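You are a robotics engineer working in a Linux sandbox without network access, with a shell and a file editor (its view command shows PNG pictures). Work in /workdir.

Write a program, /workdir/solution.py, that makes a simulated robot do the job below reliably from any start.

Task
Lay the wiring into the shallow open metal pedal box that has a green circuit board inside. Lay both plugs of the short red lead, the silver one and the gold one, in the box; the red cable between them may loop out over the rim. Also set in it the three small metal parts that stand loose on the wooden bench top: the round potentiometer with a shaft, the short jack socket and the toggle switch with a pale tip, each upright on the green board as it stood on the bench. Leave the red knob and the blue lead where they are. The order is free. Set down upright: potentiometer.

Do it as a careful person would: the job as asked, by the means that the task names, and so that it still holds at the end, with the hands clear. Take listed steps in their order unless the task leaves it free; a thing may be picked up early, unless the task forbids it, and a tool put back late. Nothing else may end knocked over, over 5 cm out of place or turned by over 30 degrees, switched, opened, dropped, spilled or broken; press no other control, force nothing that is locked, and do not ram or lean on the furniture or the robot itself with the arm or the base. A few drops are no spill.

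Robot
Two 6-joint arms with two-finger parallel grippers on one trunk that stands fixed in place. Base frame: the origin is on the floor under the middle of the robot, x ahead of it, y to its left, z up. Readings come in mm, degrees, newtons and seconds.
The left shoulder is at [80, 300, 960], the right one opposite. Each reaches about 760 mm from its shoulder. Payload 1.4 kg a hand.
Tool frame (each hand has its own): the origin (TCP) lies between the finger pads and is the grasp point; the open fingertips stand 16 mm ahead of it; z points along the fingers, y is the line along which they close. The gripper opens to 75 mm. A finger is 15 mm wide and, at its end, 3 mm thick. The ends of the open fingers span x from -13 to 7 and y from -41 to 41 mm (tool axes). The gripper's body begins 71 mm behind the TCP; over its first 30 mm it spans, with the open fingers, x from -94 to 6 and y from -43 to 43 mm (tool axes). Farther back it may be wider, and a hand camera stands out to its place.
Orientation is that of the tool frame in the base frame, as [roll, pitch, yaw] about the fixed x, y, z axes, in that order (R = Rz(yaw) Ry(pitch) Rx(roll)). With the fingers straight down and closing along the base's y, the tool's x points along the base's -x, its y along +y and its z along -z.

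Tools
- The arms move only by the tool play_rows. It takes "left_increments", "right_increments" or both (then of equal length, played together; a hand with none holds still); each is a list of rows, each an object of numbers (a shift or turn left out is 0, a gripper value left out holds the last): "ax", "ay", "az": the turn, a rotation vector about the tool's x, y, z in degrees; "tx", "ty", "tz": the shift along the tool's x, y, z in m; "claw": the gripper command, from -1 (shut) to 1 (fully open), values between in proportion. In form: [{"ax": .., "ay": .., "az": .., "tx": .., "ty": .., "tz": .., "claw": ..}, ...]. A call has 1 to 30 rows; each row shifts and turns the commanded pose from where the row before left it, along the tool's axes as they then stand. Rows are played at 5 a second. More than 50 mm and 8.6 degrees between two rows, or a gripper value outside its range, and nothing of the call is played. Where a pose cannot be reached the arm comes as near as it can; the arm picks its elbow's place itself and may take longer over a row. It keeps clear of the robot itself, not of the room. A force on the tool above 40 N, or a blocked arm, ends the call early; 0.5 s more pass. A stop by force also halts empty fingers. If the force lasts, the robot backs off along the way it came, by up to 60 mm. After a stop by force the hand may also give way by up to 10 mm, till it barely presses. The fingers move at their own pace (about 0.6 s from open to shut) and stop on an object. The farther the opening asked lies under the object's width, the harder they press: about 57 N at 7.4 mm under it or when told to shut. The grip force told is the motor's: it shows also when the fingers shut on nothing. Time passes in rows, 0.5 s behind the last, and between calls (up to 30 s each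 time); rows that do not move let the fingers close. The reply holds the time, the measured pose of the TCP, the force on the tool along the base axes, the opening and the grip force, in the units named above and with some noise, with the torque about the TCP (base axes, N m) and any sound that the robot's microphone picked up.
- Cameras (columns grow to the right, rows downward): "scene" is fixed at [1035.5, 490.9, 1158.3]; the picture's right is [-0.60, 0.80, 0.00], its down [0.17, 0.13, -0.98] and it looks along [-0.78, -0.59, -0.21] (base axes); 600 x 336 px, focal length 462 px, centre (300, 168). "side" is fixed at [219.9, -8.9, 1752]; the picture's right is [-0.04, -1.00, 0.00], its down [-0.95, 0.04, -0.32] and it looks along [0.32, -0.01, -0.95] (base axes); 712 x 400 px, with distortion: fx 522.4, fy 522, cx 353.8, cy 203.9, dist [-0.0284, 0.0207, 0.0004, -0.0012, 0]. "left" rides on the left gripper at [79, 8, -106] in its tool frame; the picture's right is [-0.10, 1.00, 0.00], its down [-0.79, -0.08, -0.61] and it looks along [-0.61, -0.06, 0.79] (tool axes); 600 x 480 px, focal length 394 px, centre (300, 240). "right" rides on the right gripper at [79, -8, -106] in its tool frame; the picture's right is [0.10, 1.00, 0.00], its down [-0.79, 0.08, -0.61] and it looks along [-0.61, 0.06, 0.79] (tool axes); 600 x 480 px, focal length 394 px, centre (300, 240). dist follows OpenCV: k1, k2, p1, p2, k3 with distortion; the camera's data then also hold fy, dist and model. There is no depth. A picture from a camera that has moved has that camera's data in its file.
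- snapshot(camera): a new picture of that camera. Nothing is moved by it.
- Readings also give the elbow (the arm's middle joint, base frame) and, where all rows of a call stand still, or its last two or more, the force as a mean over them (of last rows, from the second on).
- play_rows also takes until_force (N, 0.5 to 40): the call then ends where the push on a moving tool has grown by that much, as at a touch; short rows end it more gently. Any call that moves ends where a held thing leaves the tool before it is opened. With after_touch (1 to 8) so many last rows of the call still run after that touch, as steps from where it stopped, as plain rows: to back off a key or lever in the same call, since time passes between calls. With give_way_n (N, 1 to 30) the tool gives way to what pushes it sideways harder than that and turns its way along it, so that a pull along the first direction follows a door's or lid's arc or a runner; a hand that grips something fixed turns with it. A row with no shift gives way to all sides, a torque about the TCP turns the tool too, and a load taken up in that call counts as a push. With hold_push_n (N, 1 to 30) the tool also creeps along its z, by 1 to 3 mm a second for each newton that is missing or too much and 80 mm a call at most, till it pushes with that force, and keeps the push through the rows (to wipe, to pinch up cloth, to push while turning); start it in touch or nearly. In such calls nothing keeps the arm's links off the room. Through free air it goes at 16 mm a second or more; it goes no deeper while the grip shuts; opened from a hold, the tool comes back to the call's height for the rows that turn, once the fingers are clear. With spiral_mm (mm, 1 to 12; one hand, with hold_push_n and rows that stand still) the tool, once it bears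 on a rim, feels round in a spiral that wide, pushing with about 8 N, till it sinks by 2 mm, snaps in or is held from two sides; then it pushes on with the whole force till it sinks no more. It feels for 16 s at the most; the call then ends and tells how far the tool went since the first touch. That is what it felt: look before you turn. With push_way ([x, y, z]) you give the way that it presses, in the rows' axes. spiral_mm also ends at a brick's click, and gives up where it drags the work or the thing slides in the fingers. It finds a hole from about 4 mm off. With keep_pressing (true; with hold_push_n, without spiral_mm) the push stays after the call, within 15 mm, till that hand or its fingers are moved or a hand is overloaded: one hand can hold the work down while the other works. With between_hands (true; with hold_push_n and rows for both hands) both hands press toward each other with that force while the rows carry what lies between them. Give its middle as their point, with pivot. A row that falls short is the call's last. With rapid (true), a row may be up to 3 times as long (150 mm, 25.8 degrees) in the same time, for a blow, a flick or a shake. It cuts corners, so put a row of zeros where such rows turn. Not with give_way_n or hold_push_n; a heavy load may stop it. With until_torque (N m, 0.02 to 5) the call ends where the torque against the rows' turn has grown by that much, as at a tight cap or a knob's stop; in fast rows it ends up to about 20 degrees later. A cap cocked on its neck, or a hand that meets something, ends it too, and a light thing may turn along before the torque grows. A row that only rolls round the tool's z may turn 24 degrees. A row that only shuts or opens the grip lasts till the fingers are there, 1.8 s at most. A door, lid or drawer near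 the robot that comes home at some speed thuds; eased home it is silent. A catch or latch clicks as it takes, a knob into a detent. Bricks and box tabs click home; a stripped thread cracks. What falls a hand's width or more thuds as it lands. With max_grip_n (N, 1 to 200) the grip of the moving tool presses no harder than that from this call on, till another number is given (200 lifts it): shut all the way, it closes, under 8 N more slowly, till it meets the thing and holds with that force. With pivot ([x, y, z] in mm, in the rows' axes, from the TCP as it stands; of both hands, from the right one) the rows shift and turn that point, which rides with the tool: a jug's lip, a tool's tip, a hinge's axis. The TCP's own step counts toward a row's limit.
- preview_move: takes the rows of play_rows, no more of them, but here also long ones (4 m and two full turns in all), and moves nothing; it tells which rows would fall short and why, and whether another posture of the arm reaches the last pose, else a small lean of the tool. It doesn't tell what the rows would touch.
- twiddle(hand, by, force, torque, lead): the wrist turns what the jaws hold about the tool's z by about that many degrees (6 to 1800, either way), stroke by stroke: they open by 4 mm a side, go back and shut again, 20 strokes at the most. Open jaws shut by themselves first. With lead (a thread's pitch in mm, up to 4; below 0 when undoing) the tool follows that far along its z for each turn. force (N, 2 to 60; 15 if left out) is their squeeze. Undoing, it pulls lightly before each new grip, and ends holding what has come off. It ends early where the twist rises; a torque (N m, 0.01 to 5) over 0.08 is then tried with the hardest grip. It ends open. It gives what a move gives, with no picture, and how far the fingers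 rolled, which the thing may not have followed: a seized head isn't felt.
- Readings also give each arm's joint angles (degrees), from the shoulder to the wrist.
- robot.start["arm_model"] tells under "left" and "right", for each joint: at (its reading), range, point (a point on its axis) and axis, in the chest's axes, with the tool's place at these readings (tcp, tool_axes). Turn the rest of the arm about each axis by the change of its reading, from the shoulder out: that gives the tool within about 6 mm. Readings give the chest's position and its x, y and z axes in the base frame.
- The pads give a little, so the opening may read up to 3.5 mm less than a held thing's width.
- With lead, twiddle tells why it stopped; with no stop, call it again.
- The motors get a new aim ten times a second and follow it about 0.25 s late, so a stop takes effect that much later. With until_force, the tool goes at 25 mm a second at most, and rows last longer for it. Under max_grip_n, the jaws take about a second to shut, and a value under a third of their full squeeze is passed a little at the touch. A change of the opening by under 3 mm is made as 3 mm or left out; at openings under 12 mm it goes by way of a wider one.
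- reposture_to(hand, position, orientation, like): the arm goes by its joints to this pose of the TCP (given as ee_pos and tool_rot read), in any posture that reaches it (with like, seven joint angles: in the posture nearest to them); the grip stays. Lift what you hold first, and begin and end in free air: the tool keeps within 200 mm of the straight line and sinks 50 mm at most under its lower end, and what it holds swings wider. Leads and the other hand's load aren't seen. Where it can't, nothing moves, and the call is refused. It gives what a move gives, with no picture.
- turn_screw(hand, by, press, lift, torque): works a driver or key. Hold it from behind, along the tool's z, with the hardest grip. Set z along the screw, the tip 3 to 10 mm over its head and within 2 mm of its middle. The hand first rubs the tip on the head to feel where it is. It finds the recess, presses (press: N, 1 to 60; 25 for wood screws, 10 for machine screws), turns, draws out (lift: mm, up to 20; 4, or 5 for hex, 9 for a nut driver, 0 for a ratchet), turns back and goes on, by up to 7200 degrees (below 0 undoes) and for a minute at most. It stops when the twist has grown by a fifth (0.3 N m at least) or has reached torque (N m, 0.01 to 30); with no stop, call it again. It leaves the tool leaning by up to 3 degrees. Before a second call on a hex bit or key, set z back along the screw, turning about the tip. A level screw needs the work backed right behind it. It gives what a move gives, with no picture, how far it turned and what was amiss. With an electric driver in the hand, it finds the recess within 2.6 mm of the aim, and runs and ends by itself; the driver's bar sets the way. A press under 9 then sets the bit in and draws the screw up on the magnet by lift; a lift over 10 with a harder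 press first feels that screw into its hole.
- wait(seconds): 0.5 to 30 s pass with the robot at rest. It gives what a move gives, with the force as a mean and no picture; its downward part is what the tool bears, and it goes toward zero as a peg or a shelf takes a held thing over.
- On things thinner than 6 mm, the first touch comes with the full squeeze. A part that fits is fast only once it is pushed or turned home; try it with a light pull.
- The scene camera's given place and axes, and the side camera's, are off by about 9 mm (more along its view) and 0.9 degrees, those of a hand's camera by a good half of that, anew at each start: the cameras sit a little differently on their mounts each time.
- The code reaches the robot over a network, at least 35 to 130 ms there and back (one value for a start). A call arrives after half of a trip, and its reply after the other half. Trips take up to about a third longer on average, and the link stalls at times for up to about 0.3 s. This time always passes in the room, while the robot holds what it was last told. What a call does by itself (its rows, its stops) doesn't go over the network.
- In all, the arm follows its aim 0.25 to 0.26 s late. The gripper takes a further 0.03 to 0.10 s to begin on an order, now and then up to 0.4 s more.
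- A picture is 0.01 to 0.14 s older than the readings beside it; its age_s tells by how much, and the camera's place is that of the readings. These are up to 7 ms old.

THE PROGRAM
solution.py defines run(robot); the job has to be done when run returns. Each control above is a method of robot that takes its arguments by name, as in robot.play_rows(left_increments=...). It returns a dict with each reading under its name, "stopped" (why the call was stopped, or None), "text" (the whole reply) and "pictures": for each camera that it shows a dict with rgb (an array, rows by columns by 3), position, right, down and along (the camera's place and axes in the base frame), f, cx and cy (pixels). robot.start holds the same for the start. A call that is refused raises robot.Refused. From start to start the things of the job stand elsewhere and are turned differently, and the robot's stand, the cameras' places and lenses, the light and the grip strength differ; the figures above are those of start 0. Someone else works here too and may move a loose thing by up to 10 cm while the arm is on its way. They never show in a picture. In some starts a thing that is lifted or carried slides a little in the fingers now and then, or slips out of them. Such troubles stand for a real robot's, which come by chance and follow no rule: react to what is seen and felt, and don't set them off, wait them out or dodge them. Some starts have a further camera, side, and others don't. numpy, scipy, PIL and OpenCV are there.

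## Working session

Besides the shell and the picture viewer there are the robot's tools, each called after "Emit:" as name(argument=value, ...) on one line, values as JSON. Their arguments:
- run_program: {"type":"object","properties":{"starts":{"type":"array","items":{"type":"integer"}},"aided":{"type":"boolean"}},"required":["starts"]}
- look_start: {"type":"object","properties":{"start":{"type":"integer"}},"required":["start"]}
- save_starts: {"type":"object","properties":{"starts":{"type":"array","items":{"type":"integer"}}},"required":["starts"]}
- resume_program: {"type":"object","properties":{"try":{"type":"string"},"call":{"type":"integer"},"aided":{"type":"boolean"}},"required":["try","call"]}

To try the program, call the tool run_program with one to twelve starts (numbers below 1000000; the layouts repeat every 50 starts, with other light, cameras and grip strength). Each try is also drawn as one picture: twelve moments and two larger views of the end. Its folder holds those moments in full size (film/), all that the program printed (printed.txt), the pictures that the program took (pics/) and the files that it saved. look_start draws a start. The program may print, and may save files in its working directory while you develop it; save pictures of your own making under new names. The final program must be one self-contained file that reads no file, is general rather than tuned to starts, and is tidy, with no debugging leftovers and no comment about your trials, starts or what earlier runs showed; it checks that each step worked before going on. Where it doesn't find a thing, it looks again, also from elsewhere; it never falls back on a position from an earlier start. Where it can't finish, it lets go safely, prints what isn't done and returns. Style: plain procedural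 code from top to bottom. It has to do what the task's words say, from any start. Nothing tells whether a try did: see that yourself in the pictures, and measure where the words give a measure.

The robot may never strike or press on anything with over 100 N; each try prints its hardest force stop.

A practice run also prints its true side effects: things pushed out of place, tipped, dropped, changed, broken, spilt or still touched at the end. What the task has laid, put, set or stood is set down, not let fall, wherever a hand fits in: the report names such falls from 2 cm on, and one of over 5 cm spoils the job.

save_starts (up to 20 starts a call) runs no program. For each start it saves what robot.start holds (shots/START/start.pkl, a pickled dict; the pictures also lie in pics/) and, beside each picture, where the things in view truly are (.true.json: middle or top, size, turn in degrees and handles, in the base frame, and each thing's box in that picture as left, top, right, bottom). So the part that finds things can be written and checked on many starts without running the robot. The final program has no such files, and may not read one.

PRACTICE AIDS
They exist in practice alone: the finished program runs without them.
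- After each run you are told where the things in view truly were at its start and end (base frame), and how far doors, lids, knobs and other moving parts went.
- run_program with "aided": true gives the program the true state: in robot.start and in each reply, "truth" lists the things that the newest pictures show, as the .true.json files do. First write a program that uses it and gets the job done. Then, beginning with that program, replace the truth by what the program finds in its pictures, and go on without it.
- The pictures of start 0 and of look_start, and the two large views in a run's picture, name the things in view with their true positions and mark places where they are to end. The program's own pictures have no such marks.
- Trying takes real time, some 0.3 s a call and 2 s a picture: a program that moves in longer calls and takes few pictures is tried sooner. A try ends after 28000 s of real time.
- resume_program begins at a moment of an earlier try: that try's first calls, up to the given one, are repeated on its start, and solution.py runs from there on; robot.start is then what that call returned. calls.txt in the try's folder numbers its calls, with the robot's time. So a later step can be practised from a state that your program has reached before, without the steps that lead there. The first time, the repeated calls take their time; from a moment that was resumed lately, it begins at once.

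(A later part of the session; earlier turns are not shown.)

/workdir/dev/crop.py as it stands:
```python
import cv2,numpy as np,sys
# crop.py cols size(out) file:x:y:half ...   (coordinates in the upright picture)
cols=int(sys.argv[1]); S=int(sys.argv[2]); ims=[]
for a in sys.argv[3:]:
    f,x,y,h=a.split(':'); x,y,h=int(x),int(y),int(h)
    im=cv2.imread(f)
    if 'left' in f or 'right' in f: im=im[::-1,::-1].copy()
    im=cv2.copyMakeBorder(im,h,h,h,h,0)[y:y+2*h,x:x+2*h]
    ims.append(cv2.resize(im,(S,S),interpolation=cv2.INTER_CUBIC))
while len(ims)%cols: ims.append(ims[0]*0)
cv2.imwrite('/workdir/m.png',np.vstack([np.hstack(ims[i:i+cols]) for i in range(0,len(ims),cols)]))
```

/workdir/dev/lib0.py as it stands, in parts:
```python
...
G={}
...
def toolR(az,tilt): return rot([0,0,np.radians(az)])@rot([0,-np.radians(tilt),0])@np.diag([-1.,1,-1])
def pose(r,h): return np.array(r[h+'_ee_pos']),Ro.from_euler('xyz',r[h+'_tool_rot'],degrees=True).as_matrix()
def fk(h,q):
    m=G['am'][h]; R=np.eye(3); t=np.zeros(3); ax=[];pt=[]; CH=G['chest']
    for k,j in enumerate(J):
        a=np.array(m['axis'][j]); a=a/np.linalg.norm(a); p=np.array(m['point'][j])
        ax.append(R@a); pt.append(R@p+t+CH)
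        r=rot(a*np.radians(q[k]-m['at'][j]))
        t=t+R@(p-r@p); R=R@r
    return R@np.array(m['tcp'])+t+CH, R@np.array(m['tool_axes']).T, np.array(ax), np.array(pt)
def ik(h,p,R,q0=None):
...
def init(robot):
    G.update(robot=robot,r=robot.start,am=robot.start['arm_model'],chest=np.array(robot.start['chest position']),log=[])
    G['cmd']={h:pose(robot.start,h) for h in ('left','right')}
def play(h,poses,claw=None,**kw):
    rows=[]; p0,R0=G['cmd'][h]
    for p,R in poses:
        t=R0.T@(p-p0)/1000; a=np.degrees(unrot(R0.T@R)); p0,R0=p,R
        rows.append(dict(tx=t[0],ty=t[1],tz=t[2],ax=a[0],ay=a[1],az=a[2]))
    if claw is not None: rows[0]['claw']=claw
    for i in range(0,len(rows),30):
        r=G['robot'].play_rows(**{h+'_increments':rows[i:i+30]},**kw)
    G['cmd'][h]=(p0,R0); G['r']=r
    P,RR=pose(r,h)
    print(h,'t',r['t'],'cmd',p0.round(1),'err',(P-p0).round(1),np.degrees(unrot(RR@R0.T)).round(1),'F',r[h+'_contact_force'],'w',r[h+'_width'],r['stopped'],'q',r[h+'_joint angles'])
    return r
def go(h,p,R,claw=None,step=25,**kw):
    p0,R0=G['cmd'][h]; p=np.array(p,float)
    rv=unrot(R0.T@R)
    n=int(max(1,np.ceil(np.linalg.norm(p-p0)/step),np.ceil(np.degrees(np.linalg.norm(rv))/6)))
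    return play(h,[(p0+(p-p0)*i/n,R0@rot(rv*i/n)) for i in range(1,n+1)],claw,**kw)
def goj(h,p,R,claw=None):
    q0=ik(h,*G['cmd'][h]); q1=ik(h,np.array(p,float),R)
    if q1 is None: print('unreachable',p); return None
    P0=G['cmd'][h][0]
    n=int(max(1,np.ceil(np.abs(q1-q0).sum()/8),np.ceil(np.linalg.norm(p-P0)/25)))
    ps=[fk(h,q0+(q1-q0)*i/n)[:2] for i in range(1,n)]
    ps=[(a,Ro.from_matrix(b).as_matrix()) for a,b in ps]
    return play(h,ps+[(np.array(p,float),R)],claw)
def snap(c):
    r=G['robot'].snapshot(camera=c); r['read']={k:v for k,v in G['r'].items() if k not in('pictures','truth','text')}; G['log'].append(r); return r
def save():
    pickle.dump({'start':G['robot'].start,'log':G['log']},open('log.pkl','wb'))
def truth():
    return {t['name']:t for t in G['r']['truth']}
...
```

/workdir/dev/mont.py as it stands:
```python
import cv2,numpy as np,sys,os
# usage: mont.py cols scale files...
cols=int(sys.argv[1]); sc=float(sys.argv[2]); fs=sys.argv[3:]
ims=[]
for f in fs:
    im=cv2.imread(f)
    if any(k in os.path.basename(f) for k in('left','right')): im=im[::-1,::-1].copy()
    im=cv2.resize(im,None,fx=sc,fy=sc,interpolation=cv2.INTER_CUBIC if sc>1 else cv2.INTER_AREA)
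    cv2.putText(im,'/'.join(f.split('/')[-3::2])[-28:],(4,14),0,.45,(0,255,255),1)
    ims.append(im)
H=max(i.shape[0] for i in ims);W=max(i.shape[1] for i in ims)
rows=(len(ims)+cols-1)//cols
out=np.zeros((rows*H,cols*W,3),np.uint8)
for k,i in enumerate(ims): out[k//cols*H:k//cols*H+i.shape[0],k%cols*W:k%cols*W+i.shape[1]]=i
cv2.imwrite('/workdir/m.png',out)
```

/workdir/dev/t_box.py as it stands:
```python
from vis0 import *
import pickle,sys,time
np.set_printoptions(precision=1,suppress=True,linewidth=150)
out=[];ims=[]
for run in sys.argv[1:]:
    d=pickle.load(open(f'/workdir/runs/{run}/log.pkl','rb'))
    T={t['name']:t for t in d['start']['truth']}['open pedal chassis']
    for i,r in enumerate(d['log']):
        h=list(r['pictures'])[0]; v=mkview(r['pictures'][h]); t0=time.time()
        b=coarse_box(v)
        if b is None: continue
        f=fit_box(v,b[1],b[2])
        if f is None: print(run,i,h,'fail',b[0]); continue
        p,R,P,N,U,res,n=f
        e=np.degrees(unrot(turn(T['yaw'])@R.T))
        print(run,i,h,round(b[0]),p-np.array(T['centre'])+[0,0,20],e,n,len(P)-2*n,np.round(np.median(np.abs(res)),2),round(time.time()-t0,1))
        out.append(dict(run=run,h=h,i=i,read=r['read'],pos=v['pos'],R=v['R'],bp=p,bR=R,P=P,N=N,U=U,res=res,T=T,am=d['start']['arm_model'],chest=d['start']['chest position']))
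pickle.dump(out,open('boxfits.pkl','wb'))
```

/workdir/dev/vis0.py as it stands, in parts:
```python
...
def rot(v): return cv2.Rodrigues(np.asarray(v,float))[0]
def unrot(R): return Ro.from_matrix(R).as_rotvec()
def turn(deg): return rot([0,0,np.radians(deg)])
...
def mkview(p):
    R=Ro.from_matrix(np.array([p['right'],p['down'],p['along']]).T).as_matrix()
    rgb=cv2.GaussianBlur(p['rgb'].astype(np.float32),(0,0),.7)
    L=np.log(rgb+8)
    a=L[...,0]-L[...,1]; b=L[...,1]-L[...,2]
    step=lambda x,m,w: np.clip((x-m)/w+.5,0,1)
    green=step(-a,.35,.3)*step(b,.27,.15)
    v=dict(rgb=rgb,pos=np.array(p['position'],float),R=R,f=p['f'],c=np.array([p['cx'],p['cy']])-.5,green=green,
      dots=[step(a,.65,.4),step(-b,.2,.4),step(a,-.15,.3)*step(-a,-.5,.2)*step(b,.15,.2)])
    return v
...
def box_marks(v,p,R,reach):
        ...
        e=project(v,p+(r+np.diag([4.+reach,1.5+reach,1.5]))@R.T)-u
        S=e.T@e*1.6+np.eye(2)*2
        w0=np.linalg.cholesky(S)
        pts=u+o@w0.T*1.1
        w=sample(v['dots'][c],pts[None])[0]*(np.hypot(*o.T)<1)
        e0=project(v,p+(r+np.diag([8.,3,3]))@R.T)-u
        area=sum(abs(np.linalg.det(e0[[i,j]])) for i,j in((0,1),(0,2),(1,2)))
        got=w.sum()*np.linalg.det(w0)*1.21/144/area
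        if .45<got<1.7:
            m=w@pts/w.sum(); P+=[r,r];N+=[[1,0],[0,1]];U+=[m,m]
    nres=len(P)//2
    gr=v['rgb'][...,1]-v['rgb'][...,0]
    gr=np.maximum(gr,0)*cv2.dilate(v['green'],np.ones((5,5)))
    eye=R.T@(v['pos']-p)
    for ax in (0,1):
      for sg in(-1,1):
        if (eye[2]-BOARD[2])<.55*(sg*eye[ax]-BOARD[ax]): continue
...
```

View /workdir/m.png

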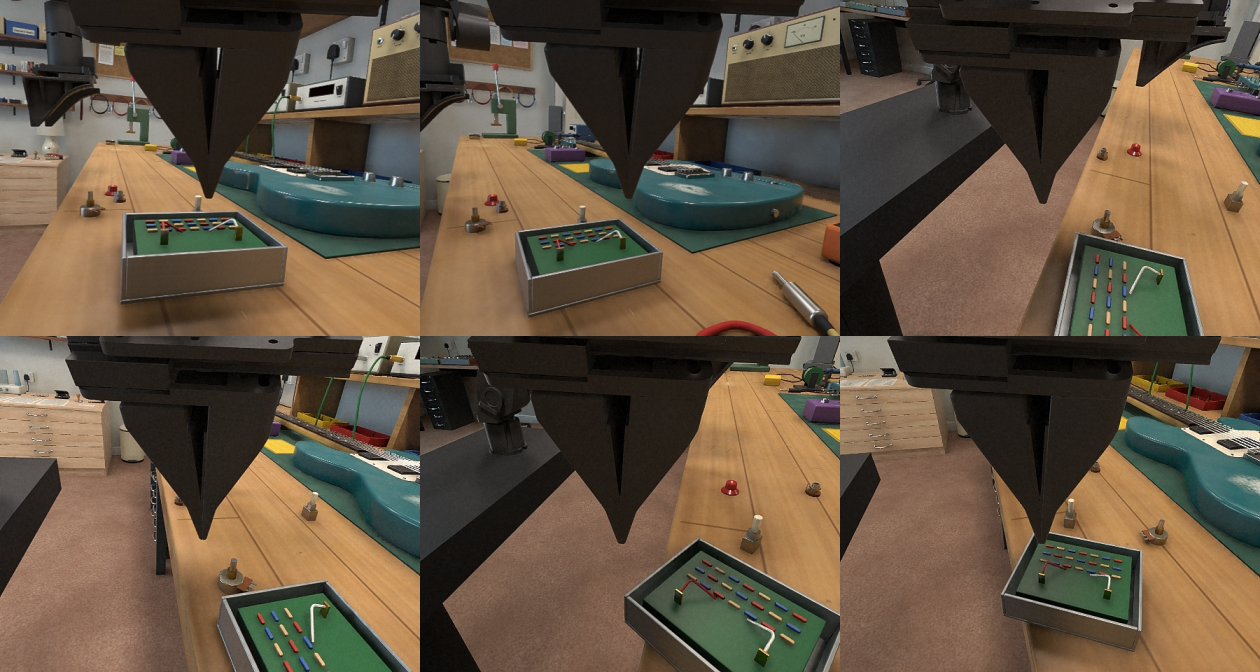

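```bash
cd /workdir/dev; python3 - <<'E'
s=open('vis0.py').read()
s=s.replace("green=step(-a,.35,.3)*step(b,.27,.15)","green=step(-a,.25,.25)*step(b,.25,.15)")
s=s.replace("dots=[step(a,.65,.4),step(-b,.2,.4),step(a,-.15,.3)*step(-a,-.5,.2)*step(b,.15,.2)])",
 "dots=[step(a,.4,.3),step(-b,.0,.3)*step(-a,.12,.1),step(a,-.1,.2)*step(-a,-.38,.15)*step(b,.14,.1)*step(L[...,1]-cv2.blur(L[...,1],(21,21)),0,.3)])")
s=s.replace("if .45<got<1.7","if .35<got<1.7")
open('vis0.py','w').write(s)
E
python3 t_box.py 005_start0 005_start22 005_start14 | cut -c5- | awk '{print $1,$2,$3,$4,$(NF-3),$(NF-2),$(NF-1)}' | tr '\n' ';'
cat > t_cal.py <<'E'
from vis0 import *
import pickle, lib0
np.set_printoptions(precision=2,suppress=True,linewidth=170)
F=pickle.load(open('boxfits.pkl','rb'))
J=lib0.J
for run in sorted({f['run'] for f in F}):
  for h in('left','right'):
    S=[f for f in F if f['run']==run and f['h']==h and len(f['P'])>55 and np.degrees(np.linalg.norm(unrot(turn(f['T']['yaw'])@f['bR'].T)))<8]
    lib0.G.update(am=S[0]['am'],chest=np.array(S[0]['chest']))
    for f in S:
        q=np.array(f['read'][h+'_joint angles'])[J]
        P,R,ax,pt=lib0.fk(h,q); f['ax']=ax; f['pt']=pt; f['q']=q
        tp,tR=lib0.pose(f['read'],h); f['tp']=tp; f['tR']=tR
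        com=[(pt[1]+pt[2])/2,(pt[2]+pt[3])/2,pt[4],pt[5]+R@[0,0,30]]; ms=[1.2,1.0,.5,.9]
        tau=np.zeros(6)
        for j,k0 in ((1,0),(2,1),(3,2),(4,3),(5,3)):
            tau[j]=sum(np.cross(com[k]-pt[j],[0,0,-9.8e-3*ms[k]])@ax[j] for k in range(k0,4))
        f['tau']=tau
        Rt=turn(f['T']['yaw'])@f['bR'].T; c=np.array(f['T']['centre'])-[0,0,20]
        f['Rtrue']=Rt@f['R']; f['ptrue']=c+Rt@(f['pos']-f['bp']); f['c']=c
    print(run,h,len(S),'fk err',np.abs([lib0.fk(h,f['q'])[0]-f['tp'] for f in S]).max(0))
    for mode in (0,1):
        def res(x,pr=True):
            o=[]
            for f in S:
                dq=np.radians(x[:6]+mode*x[12:18]*f['tau'])
                p=f['pos']+f['tR']@x[6:9]; R=f['tR']@rot(np.radians(x[9:12]))@f['tR'].T@f['R']
                for j in range(5,-1,-1):
                    r=rot(f['ax'][j]*dq[j]); p=f['pt'][j]+r@(p-f['pt'][j]); R=r@R
                E=R@f['Rtrue'].T
                o.append(np.r_[p+E@(f['c']-f['ptrue'])-f['c'],np.degrees(unrot(E))*3])
            if not pr: return np.array(o)
            return np.r_[np.ravel(o),x[:6]/3,x[6:9]/4,x[9:12]/.6,x[12:18]/1]
        s=least_squares(res,np.zeros(18)); o=res(s.x,False); o[:,3:]/=3
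        print('  mode',mode,'rms',o.std(0),'dq',s.x[:6],'cam',s.x[6:12],'k',s.x[12:] if mode else '')
E
echo; python3 t_cal.py
```

```text
start0 0 left 1741 21 31 0.13;start0 1 left 1716 21 34 0.19;start0 2 left 1607 21 36 0.18;start0 3 left 1857 21 34 0.09;start0 4 left 1744 21 36 0.16;start0 5 left 1799 21 36 0.11;start0 6 left 1672 21 34 0.18;start0 7 left 1827 21 36 0.13;start0 8 left 1754 21 32 0.2;start0 9 left 1810 21 35 0.1;start0 10 left 1428 21 33 0.18;start0 11 left 1437 21 25 0.11;start0 12 left 1666 21 34 0.19;start0 13 left 1770 21 35 0.19;start0 15 right 1712 21 36 0.12;start0 16 right 941 18 31 0.19;start0 17 right 1826 21 33 0.24;start0 18 right 1439 18 34 0.23;start0 19 right 1727 21 28 0.19;start0 20 right 1778 21 31 0.18;start0 21 right 1745 21 35 0.16;start0 22 right 1669 21 34 0.26;start0 23 right 1580 19 35 0.22;start0 24 right 1785 21 36 0.21;start0 25 right 1284 19 36 0.16;start0 26 right 894 18 19 0.31;start0 27 right 992 16 29 0.12;start0 28 right 1608 18 36 0.15;start0 29 right fail 29 right fail;start22 0 left 1805 21 30 0.16;start22 1 left 1774 21 35 0.21;start22 2 left 1826 21 35 0.15;start22 3 left 1850 21 31 0.17;start22 4 left 1757 21 26 0.17;start22 5 left 1810 21 35 0.13;start22 6 left 1812 21 28 0.16;start22 7 left 1768 21 26 0.15;start22 8 left 1764 21 34 0.17;start22 9 left 1740 21 30 0.17;start22 10 left 1819 21 35 0.13;start22 11 left 1713 21 24 0.2;start22 12 left 1779 21 35 0.2;start22 13 left 1753 21 36 0.15;start22 15 right 1240 21 33 0.18;start22 16 right 1460 21 36 0.13;start22 17 right 1518 21 27 0.14;start22 18 right fail 18 right fail;start22 19 right 195 21 14 0.18;start22 20 right 1004 21 34 0.15;start22 21 right 1474 21 35 0.11;start22 22 right 939 21 26 0.17;start22 23 right 861 12 19 0.18;start22 24 right 980 21 31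 0.18;start22 25 right 954 15 20 0.18;start22 26 right 1473 21 35 0.14;start22 27 right 1118 21 31 0.12;start22 28 right 1084 18 16 0.18;start22 29 right fail 29 right fail;start14 0 left 1219 21 25 0.21;start14 1 left 1335 21 36 0.2;start14 2 left 1556 21 25 0.18;start14 3 left 1799 19 32 0.21;start14 4 left 1672 20 35 0.23;start14 5 left 1718 21 35 0.21;start14 6 left 1304 21 25 0.18;start14 7 left 1674 21 36 0.11;start14 8 left 1474 21 36 0.22;start14 9 left 1712 21 31 0.11;start14 10 left 1406 17 24 0.1;start14 11 left 1440 21 36 0.23;start14 12 left 1701 21 33 0.08;start14 13 left 1808 21 36 0.15;start14 15 right 1841 21 27 0.21;start14 16 right 1641 20 35 0.15;start14 17 right 645 20 11 0.23;start14 18 right 1124 20 34 0.14;start14 19 right 1731 18 36 0.16;start14 20 right 723 4 22 0.16;start14 21 right 1749 20 28 0.28;start14 22 right 1682 19 30 0.16;start14 23 right 1604 18 27 0.17;start14 24 right 1825 21 36 0.13;start14 25 right 913 19 31 0.11;start14 26 right 1307 19 24 0.16;start14 27 right 1742 21 35 0.2;start14 28 right 1630 21 30 0.29;start14 29 right fail 29 right fail;
005_start0 left 14 fk err [0.44 0.71 0.47]
  mode 0 rms [0.83 1.61 1.19 0.26 0.16 0.15] dq [ 0.15  0.36 -1.01  1.84  0.68 -3.76] cam [-3.84  5.97 -4.49 -0.17  0.49 -0.14] k 
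  mode 1 rms [0.85 1.58 0.49 0.24 0.18 0.16] dq [ 0.15  1.34 -4.36  2.61  0.69 -3.75] cam [-2.46  5.95 -3.28 -0.12  0.48 -0.13] k [ 0.   -0.06  0.41 -0.02 -0.16  0.  ]
005_start0 right 13 fk err [0.49 0.57 0.59]
  mode 0 rms [0.54 1.21 0.89 0.36 0.18 0.18] dq [ 0.42  0.71 -1.03  2.22  1.97  0.2 ] cam [-11.38   0.38  -1.43   0.48   0.29   0.02] k 
  mode 1 rms [0.56 1.2  0.57 0.34 0.17 0.18] dq [ 0.31  2.02 -0.86  2.46  1.79  0.14] cam [-11.28   1.    -2.32   0.58   0.08  -0.02] k [-0.   -0.1  -0.09 -0.02  0.26  0.  ]
005_start14 left 14 fk err [0.45 0.5  0.61]
  mode 0 rms [0.83 1.14 1.76 0.22 0.21 0.16] dq [-0.1  -0.87  0.29 -0.43 -0.46  2.94] cam [ -1.62  -0.52 -10.01  -0.54  -0.26  -0.11] k 
  mode 1 rms [0.81 1.1  0.85 0.21 0.25 0.16] dq [-0.17 -2.47  2.03 -1.01 -0.54  2.9 ] cam [-2.18 -0.99 -7.98 -0.59 -0.16 -0.09] k [ 0.    0.12 -0.24  0.64  0.49  0.  ]
005_start14 right 12 fk err [0.48 0.38 0.59]
  mode 0 rms [0.98 1.64 1.46 0.2  0.15 0.23] dq [-0.99  1.1  -1.63  2.75  0.83  1.57] cam [-10.21   0.21  -3.04   0.18   0.16   0.04] k 
  mode 1 rms [0.88 1.63 0.57 0.21 0.17 0.22] dq [-0.97  1.81 -6.13  3.7   0.82  1.59] cam [-9.22 -0.02 -1.85  0.19  0.07  0.05] k [-0.   -0.04  0.67 -0.4   0.09  0.  ]
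005_start22 left 14 fk err [0.4  0.6  0.69]
  mode 0 rms [0.97 0.96 0.8  0.17 0.24 0.18] dq [-0.22  0.12 -1.1   1.44 -0.21 -0.02] cam [-3.05 -4.47 -2.95 -0.32  0.16  0.22] k 
  mode 1 rms [0.94 0.97 0.75 0.15 0.24 0.18] dq [-0.2  -0.07 -2.63  1.68 -0.16  0.  ] cam [-3.06 -4.34 -2.48 -0.26  0.17  0.2 ] k [-0.    0.02  0.27 -0.18  0.07  0.  ]
005_start22 right 10 fk err [0.27 0.58 0.49]
  mode 0 rms [0.92 1.97 2.21 0.35 0.21 0.18] dq [ 1.48 -1.11 -0.22 -1.21  1.48 -0.01] cam [  0.67  -0.59 -10.03   0.53  -0.35   0.03] k 
  mode 1 rms [0.94 1.69 0.72 0.33 0.21 0.15] dq [ 1.37 -3.27  2.21 -2.11  1.35 -0.07] cam [-0.87  0.02 -8.69  0.6  -0.19 -0.01] k [ 0.    0.19 -0.29  0.81  0.85  0.  ]
```

```bash
cd /workdir; sed -i "s/^    print(h,'t'/    note(h,'t'/; s/print('unreachable'/note('unreachable'/" dev/lib0.py; cat >> dev/lib0.py <<'E'
def note(*a):
    with open('notes.txt','a') as f: print(*a,file=f)
E
cat > dev/e4.py <<'E'
def run(robot):
    init(robot); T=truth()
    np.set_printoptions(precision=2,suppress=True,linewidth=200)
    for h in ('left','right'):
        p,R=G['cmd'][h]; go(h,p+[0,0,90],R)
    goj('left',np.array([380,130,950.]),toolR(0,0),claw=-.3)
    goj('right',np.array([340,-40,1000.]),toolR(85,42),claw=-1); snap('right')
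    play('left',[G['cmd']['left']]*2,1); snap('right')
    goj('right',np.array([340,-100,1000.]),toolR(85,42),claw=-1)
    goj('left',np.array([380,130,950.]),toolR(-90,0)); snap('right')
    play('left',[G['cmd']['left']]*2,-.3); snap('right')
    goj('left',np.array([380,130,950.]),toolR(60,0)); snap('right')
    goj('right',np.array([400,-330,980.]),toolR(0,5))
    h='left'
    goj(h,np.array([560,0,975.]),toolR(-30,40))
    def rep(tag):
        r=G['r']; q=ik(h,*G['cmd'][h]); qm=ik(h,*pose(r,h),q)
        print(tag,(pose(r,h)[0]-G['cmd'][h][0]).round(1),qm-q,r[h+'_contact_force'])
    rep('a')
    for d in ([0,0,-1],[0,0,1],[.5,.85,0],[-.5,-.85,0],[.85,-.5,0],[-.85,.5,0]):
        for i in range(6):
            go(h,G['cmd'][h][0]+np.array(d)*3,G['cmd'][h][1]); rep(d)
    G['r']=robot.wait(seconds=2); rep('w')
    save()
E
cat dev/lib0.py dev/e4.py > solution.py
```

```text
(no output)
```

Emit:
run_program(starts=[0], aided=true)

```text
start 0: the program crashed; ended at 61 s after 46 calls; force stops 0; side effects: none; picture: runs/006_start0/film.png
truly, at the start (base frame, mm): red lead silver plug middle [513.0, -185.0, 867.0], turned -90.0 degrees; open pedal chassis middle [583.0, -31.0, 880.0], turned -3.0 degrees; red lead gold plug middle [513.0, -245.0, 867.0], turned 90.0 degrees; potentiometer middle [492.0, 122.0, 875.0], turned 36.0 degrees; spare jack middle [530.0, 184.0, 868.0], turned 136.0 degrees; spare toggle middle [610.0, 49.0, 880.0], turned -130.0 degrees; blue lead silver plug middle [513.0, -325.0, 867.0], turned -90.0 degrees; spare knob middle [520.0, 230.0, 867.0], turned 90.0 degrees; blue lead gold plug middle [513.0, -385.0, 867.0], turned 90.0 degrees; blue lead middle [625.0, -349.0, 864.0]; red lead middle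 [625.0, -209.0, 864.0]; rechargeable battery middle [550.0, -505.0, 889.0], turned -90.0 degrees; rechargeable battery middle [550.0, -535.0, 889.0], turned -90.0 degrees; battery holder middle [550.0, -550.0, 871.0], turned -90.0 degrees; rechargeable battery middle [550.0, -565.0, 889.0], turned -90.0 degrees; rechargeable battery middle [550.0, -595.0, 889.0], turned -90.0 degrees
truly, at the end (base frame, mm): red lead silver plug middle [513.0, -185.0, 867.0], turned -90.0 degrees; open pedal chassis middle [583.0, -31.0, 880.0], turned -3.0 degrees; red lead gold plug middle [513.0, -245.0, 867.0], turned 90.0 degrees; potentiometer middle [492.0, 122.0, 875.0], turned 36.0 degrees; spare jack middle [530.0, 184.0, 868.0], turned 136.0 degrees; spare toggle middle [610.0, 49.0, 880.0], turned -130.0 degrees; blue lead silver plug middle [513.0, -325.0, 867.0], turned -90.0 degrees; blue lead gold plug middle [513.0, -385.0, 867.0], turned 90.0 degrees; red lead middle [625.0, -209.0, 864.0]; guitar lead silver plug middle [731.0, -157.0, 867.0], turned 151.0 degrees; rechargeable battery middle [550.0, -505.0, 889.0], turned -90.0 degrees; blue lead middle [625.0, -349.0, 864.0]; spare knob middle [520.0, 230.0, 867.0], turned 90.0 degrees; rechargeable battery middle [550.0, -535.0, 889.0], turned -90.0 degrees; battery holder middle [550.0, -550.0, 871.0], turned -90.0 degrees; rechargeable battery middle [550.0, -565.0, 889.0], turned -90.0 degrees
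0.3 ] [-6.5, 4.5, -3.2]
[0, 0, 1] [ 0.6 -0.2 -2. ] [-0.04  0.2   0.09 -0.28 -0.03  0.2 ] [-4.1, 2.2, -2.6]
[0, 0, 1] [ 0.4 -0.1  0.1] [-0.03 -0.06  0.15 -0.28 -0.03  0.2 ] [-5.3, 3.4, -1.9]
[0, 0, 1] [-0.6  0.1 -2.7] [ 0.   -0.14  0.79 -0.54 -0.01  0.23] [-7.0, 4.3, -3.7]
[0, 0, 1] [-0.4  0.7 -0.5] [-0.06 -0.52  1.1  -0.77 -0.05  0.18] [-5.5, 3.0, -1.8]
[0.5, 0.85, 0] [-1.2 -0.2 -0.1] [ 0.09 -0.4   0.76 -0.44  0.09  0.22] [-6.0, 2.7, -2.9]
[0.5, 0.85, 0] [-1.6 -2.4  1.4] [ 0.34 -0.49  0.71 -0.6   0.28  0.33] [-9.6, 5.6, -4.1]
[0.5, 0.85, 0] [-1.2 -1.5  1.6] [ 0.23 -0.52  0.72 -0.58  0.21  0.25] [0.1, -0.4, 0.4]
[0.5, 0.85, 0] [-1.  -0.4  1.5] [ 0.14 -0.53  0.71 -0.47  0.25  0.19] [-6.2, 3.4, -2.2]
[0.5, 0.85, 0] [-1.1 -1.2  2.3] [ 0.22 -0.36  0.23 -0.16  0.3   0.25] [-12.3, 6.9, -4.6]
[0.5, 0.85, 0] [-1.2 -1.1  4.3] [ 0.19 -0.59  0.27 -0.17  0.18  0.22] [2.3, -3.0, 1.5]
[-0.5, -0.85, 0] [-0.1  0.2  3.9] [ 0.02 -0.48  0.16 -0.17  0.11  0.02] [-1.5, 0.9, 0.7]
[-0.5, -0.85, 0] [0.5 1.3 4.1] [-0.14 -0.47  0.11 -0.12 -0.05 -0.18] [4.4, -2.5, 2.6]
[-0.5, -0.85, 0] [0.1 0.8 3.6] [-0.11 -0.38  0.   -0.01 -0.2  -0.23] [-7.6, 4.9, -3.0]
[-0.5, -0.85, 0] [0.2 0.3 4.1] [-0.1  -0.38 -0.07 -0.05 -0.29 -0.23] [-1.6, 0.2, 0.4]
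[-0.5, -0.85, 0] [0.5 1.2 4.1] [-0.21 -0.47  0.09 -0.12 -0.36 -0.32] [1.4, 0.7, 0.4]
[-0.5, -0.85, 0] [0.2 0.5 3.9] [-0.13 -0.26 -0.27  0.14 -0.37 -0.34] [-0.5, 0.8, 0.3]
[0.85, -0.5, 0] [-0.8  1.3  3.6] [-0.17 -1.13  1.45 -0.82 -0.43 -0.29] [-6.8, 5.5, -2.7]
[0.85, -0.5, 0] [0.6 0.3 4.5] [-0.15 -0.71  0.58 -0.57 -0.42 -0.28] [-9.0, 4.8, -3.0]
[0.85, -0.5, 0] [0.4 0.2 4.6] [-0.13 -1.01  1.18 -0.96 -0.4  -0.26] [-7.5, 3.9, -3.4]
[0.85, -0.5, 0] [ 0.8 -0.1  4.4] [-0.12 -0.54  0.31 -0.46 -0.4  -0.26] [-11.7, 8.3, -4.7]
[0.85, -0.5, 0] [0.7 0.  5. ] [-0.12 -0.48  0.04 -0.25 -0.4  -0.26] [-12.7, 8.6, -5.3]
Traceback (most recent call last):
  File "solution.py", line 92, in run
    go(h,G['cmd'][h][0]+np.array(d)*3,G['cmd'][h][1]); rep(d)
                                                       ~~~^^^
  File "solution.py", line 88, in rep
    print(tag,(pose(r,h)[0]-G['cmd'][h][0]).round(1),qm-q,r[h+'_contact_force'])
                                                     ~~^~
TypeError: unsupported operand type(s) for -: 'float' and 'NoneType'
```

```bash
cd /workdir/runs/006_start0; head -11 printed.txt; head -11 notes.txt | cut -c1-130; cd pics; python3 /workdir/dev/mont.py 3 1 $(ls *right.png | sed -n 2,7p)
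```

```text
a [-0.8  0.9  3.4] [-0.07 -0.4  -0.01  0.22  0.01  0.48] [9.5, -4.6, 3.7]
[0, 0, -1] [-0.7  0.5  1. ] [-0.04 -0.16  0.02  0.15  0.03  0.51] [2.7, -2.0, 3.7]
[0, 0, -1] [-2.2  1.1 -4.7] [-0.01  0.1   0.49  0.22  0.    0.39] [-7.7, 5.5, -3.9]
[0, 0, -1] [-0.2  0.6 -0.7] [-0.09  0.16 -0.23  0.28 -0.1   0.24] [4.8, -3.1, 2.2]
[0, 0, -1] [-1.5  1.1 -6.2] [-0.03  0.4   0.27  0.24  0.02  0.3 ] [7.3, -3.4, 2.0]
[0, 0, -1] [-1.2  1.2 -6.9] [-0.06  0.59  0.05  0.37  0.    0.28] [7.4, -5.2, 1.6]
[0, 0, -1] [-1.3  1.  -8.1] [-0.04  0.69  0.09  0.32  0.01  0.3 ] [8.3, -4.3, 2.2]
[0, 0, 1] [-1.1  0.6 -8.5] [-0.02  0.52  0.58 -0.19 -0.04  0.23] [-0.9, 0.9, -3.6]
[0, 0, 1] [-0.6  0.5 -7.4] [-0.03  0.3   0.86 -0.55  0.03  0.3 ] [-6.5, 4.5, -3.2]
[0, 0, 1] [ 0.6 -0.2 -2. ] [-0.04  0.2   0.09 -0.28 -0.03  0.2 ] [-4.1, 2.2, -2.6]
[0, 0, 1] [ 0.4 -0.1  0.1] [-0.03 -0.06  0.15 -0.28 -0.03  0.2 ] [-5.3, 3.4, -1.9]
left t 1.4 cmd [398.1 297.8 975.5] err [-1.6 -0.8 -2.8] [ 0.   0.7 -0.1] F [-3.7, -0.3, -3.0] w 74.9 None q [0.4, 24.6, 0.0, 76.3,
right t 2.9 cmd [ 397.8 -300.4  974.2] err [-0.9 -0.5 -8.4] [-0.   0.9 -0.1] F [-1.5, 0.3, -2.7] w 74.9 None q [0.1, 25.0, 0.0, 77
left t 5.2 cmd [380. 130. 950.] err [-2.6  0.3  2.9] [-0.1  0.2 -0.4] F [-8.5, 4.5, -3.4] w 26.2 None q [25.1, 28.9, 0.0, 74.4, 76
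right t 10.7 cmd [ 340.  -40. 1000.] err [ 2.1 -0.8 -2.8] [-0.6  0.4 -0.8] F [5.7, 2.2, 2.5] w 0.0 None q [33.6, 4.9, 0.0, 100.5, 
left t 12.4 cmd [380. 130. 950.] err [-0.3 -0.4  2.7] [-0.2 -0.4 -0.2] F [0.1, 0.5, -0.1] w 74.6 None q [25.1, 28.9, 0.0, 74.4, 76
right t 14.2 cmd [ 340. -100. 1000.] err [ 3.   1.9 -0.9] [-0.2 -0.2 -0.2] F [1.8, 2.0, 0.4] w 0.0 None q [24.3, 0.0, 0.0, 104.7, 
left t 17.4 cmd [380. 130. 950.] err [ 1.4  1.8 -2.7] [0.3 0.5 0.6] F [2.4, -1.4, 0.7] w 74.6 None q [33.4, 26.0, 0.0, 80.0, 74.5,
left t 19.0 cmd [380. 130. 950.] err [ 1.3  1.4 -2.7] [0.3 0.4 0.5] F [3.4, -2.7, 0.4] w 26.2 None q [33.5, 26.0, 0.0, 80.0, 74.5,
left t 24.1 cmd [380. 130. 950.] err [-0.6 -1.4 -2.3] [ 0.4  0.7 -0.5] F [2.2, -2.2, -0.1] w 26.2 None q [21.4, 21.8, 0.0, 85.9, 7
right t 29.5 cmd [ 400. -330.  980.] err [-1.5  0.8  0. ] [ 0.  -0.3  0.4] F [-5.4, 0.5, -2.1] w 0.0 None q [-4.5, 19.8, 0.0, 80.6
left t 34.8 cmd [560.   0. 975.] err [-0.8  0.9  3.4] [-0.4 -0.   0.4] F [9.5, -4.6, 3.7] w 26.2 None q [31.1, 47.0, 0.0, 45.2, 47
```

View /workdir/m.png

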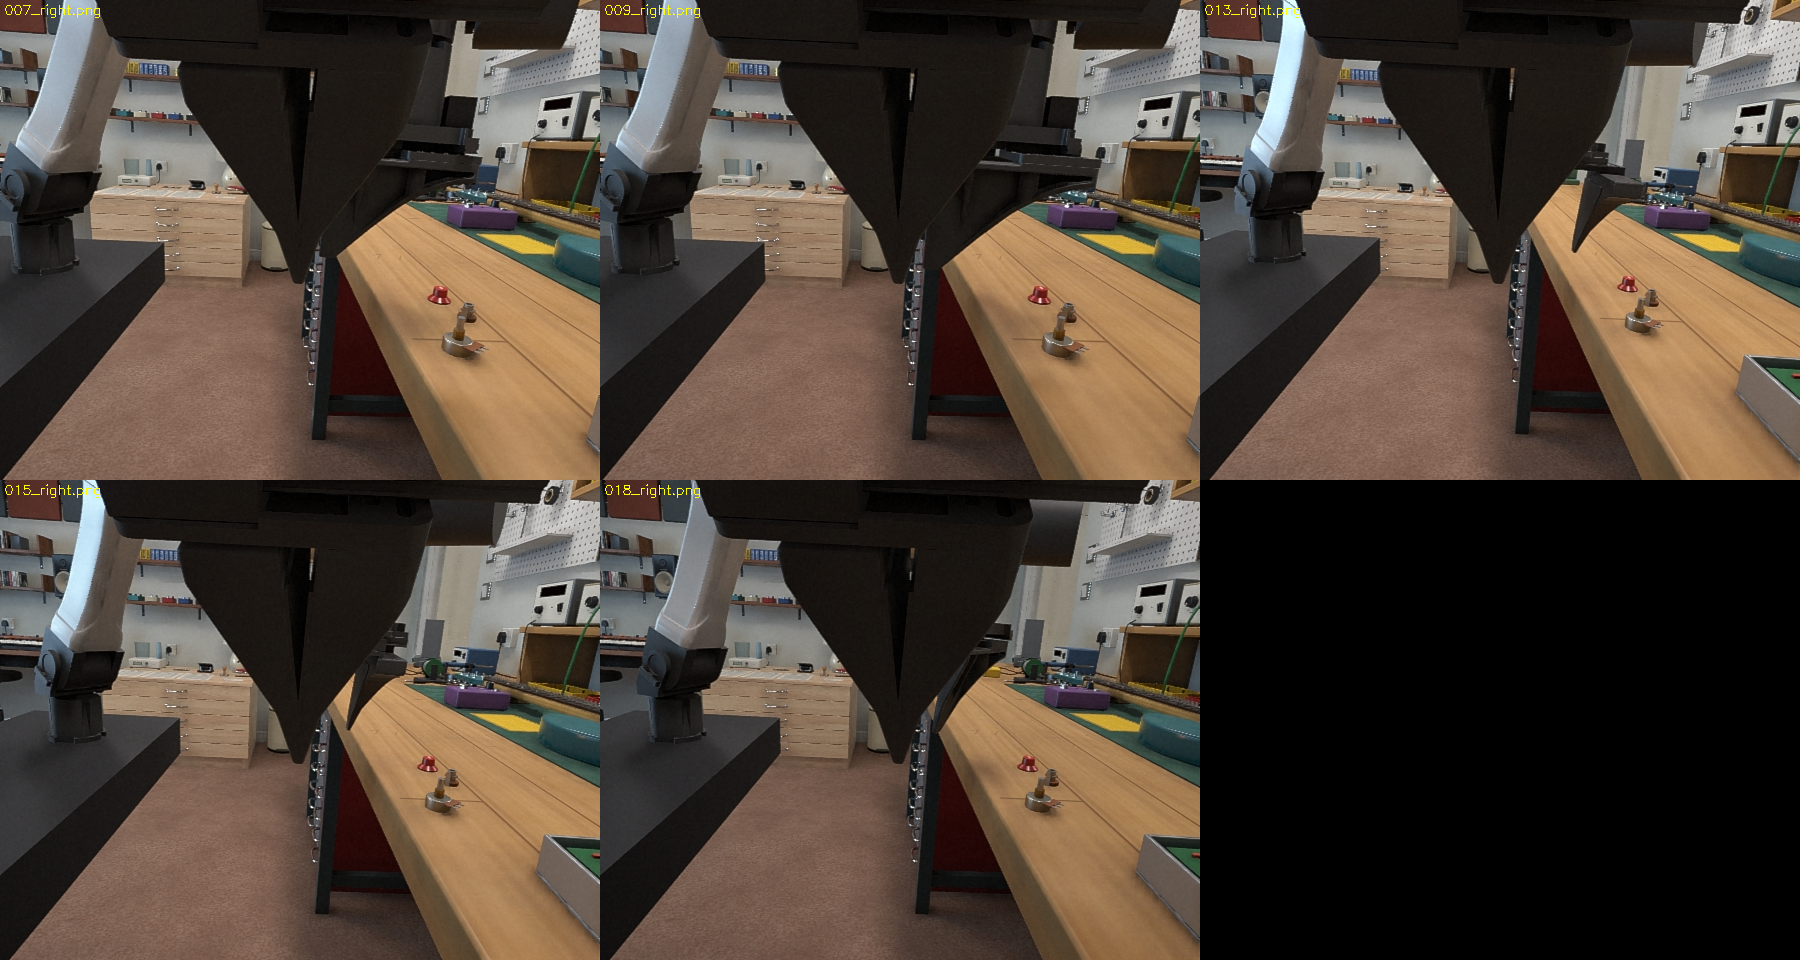

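```bash
cd /workdir/runs; python3 /workdir/dev/crop.py 4 360 004_start0/pics/055_left.png:207:275:30 004_start0/pics/055_left.png:416:260:30 004_start0/pics/048_left.png:312:265:50 004_start0/pics/028_left.png:312:270:30 004_start0/pics/077_right.png:190:260:30 004_start0/pics/077_right.png:410:275:30 006_start0/pics/009_right.png:410:200:110 006_start0/pics/013_right.png:400:210:60
```

```text
(no output)
```

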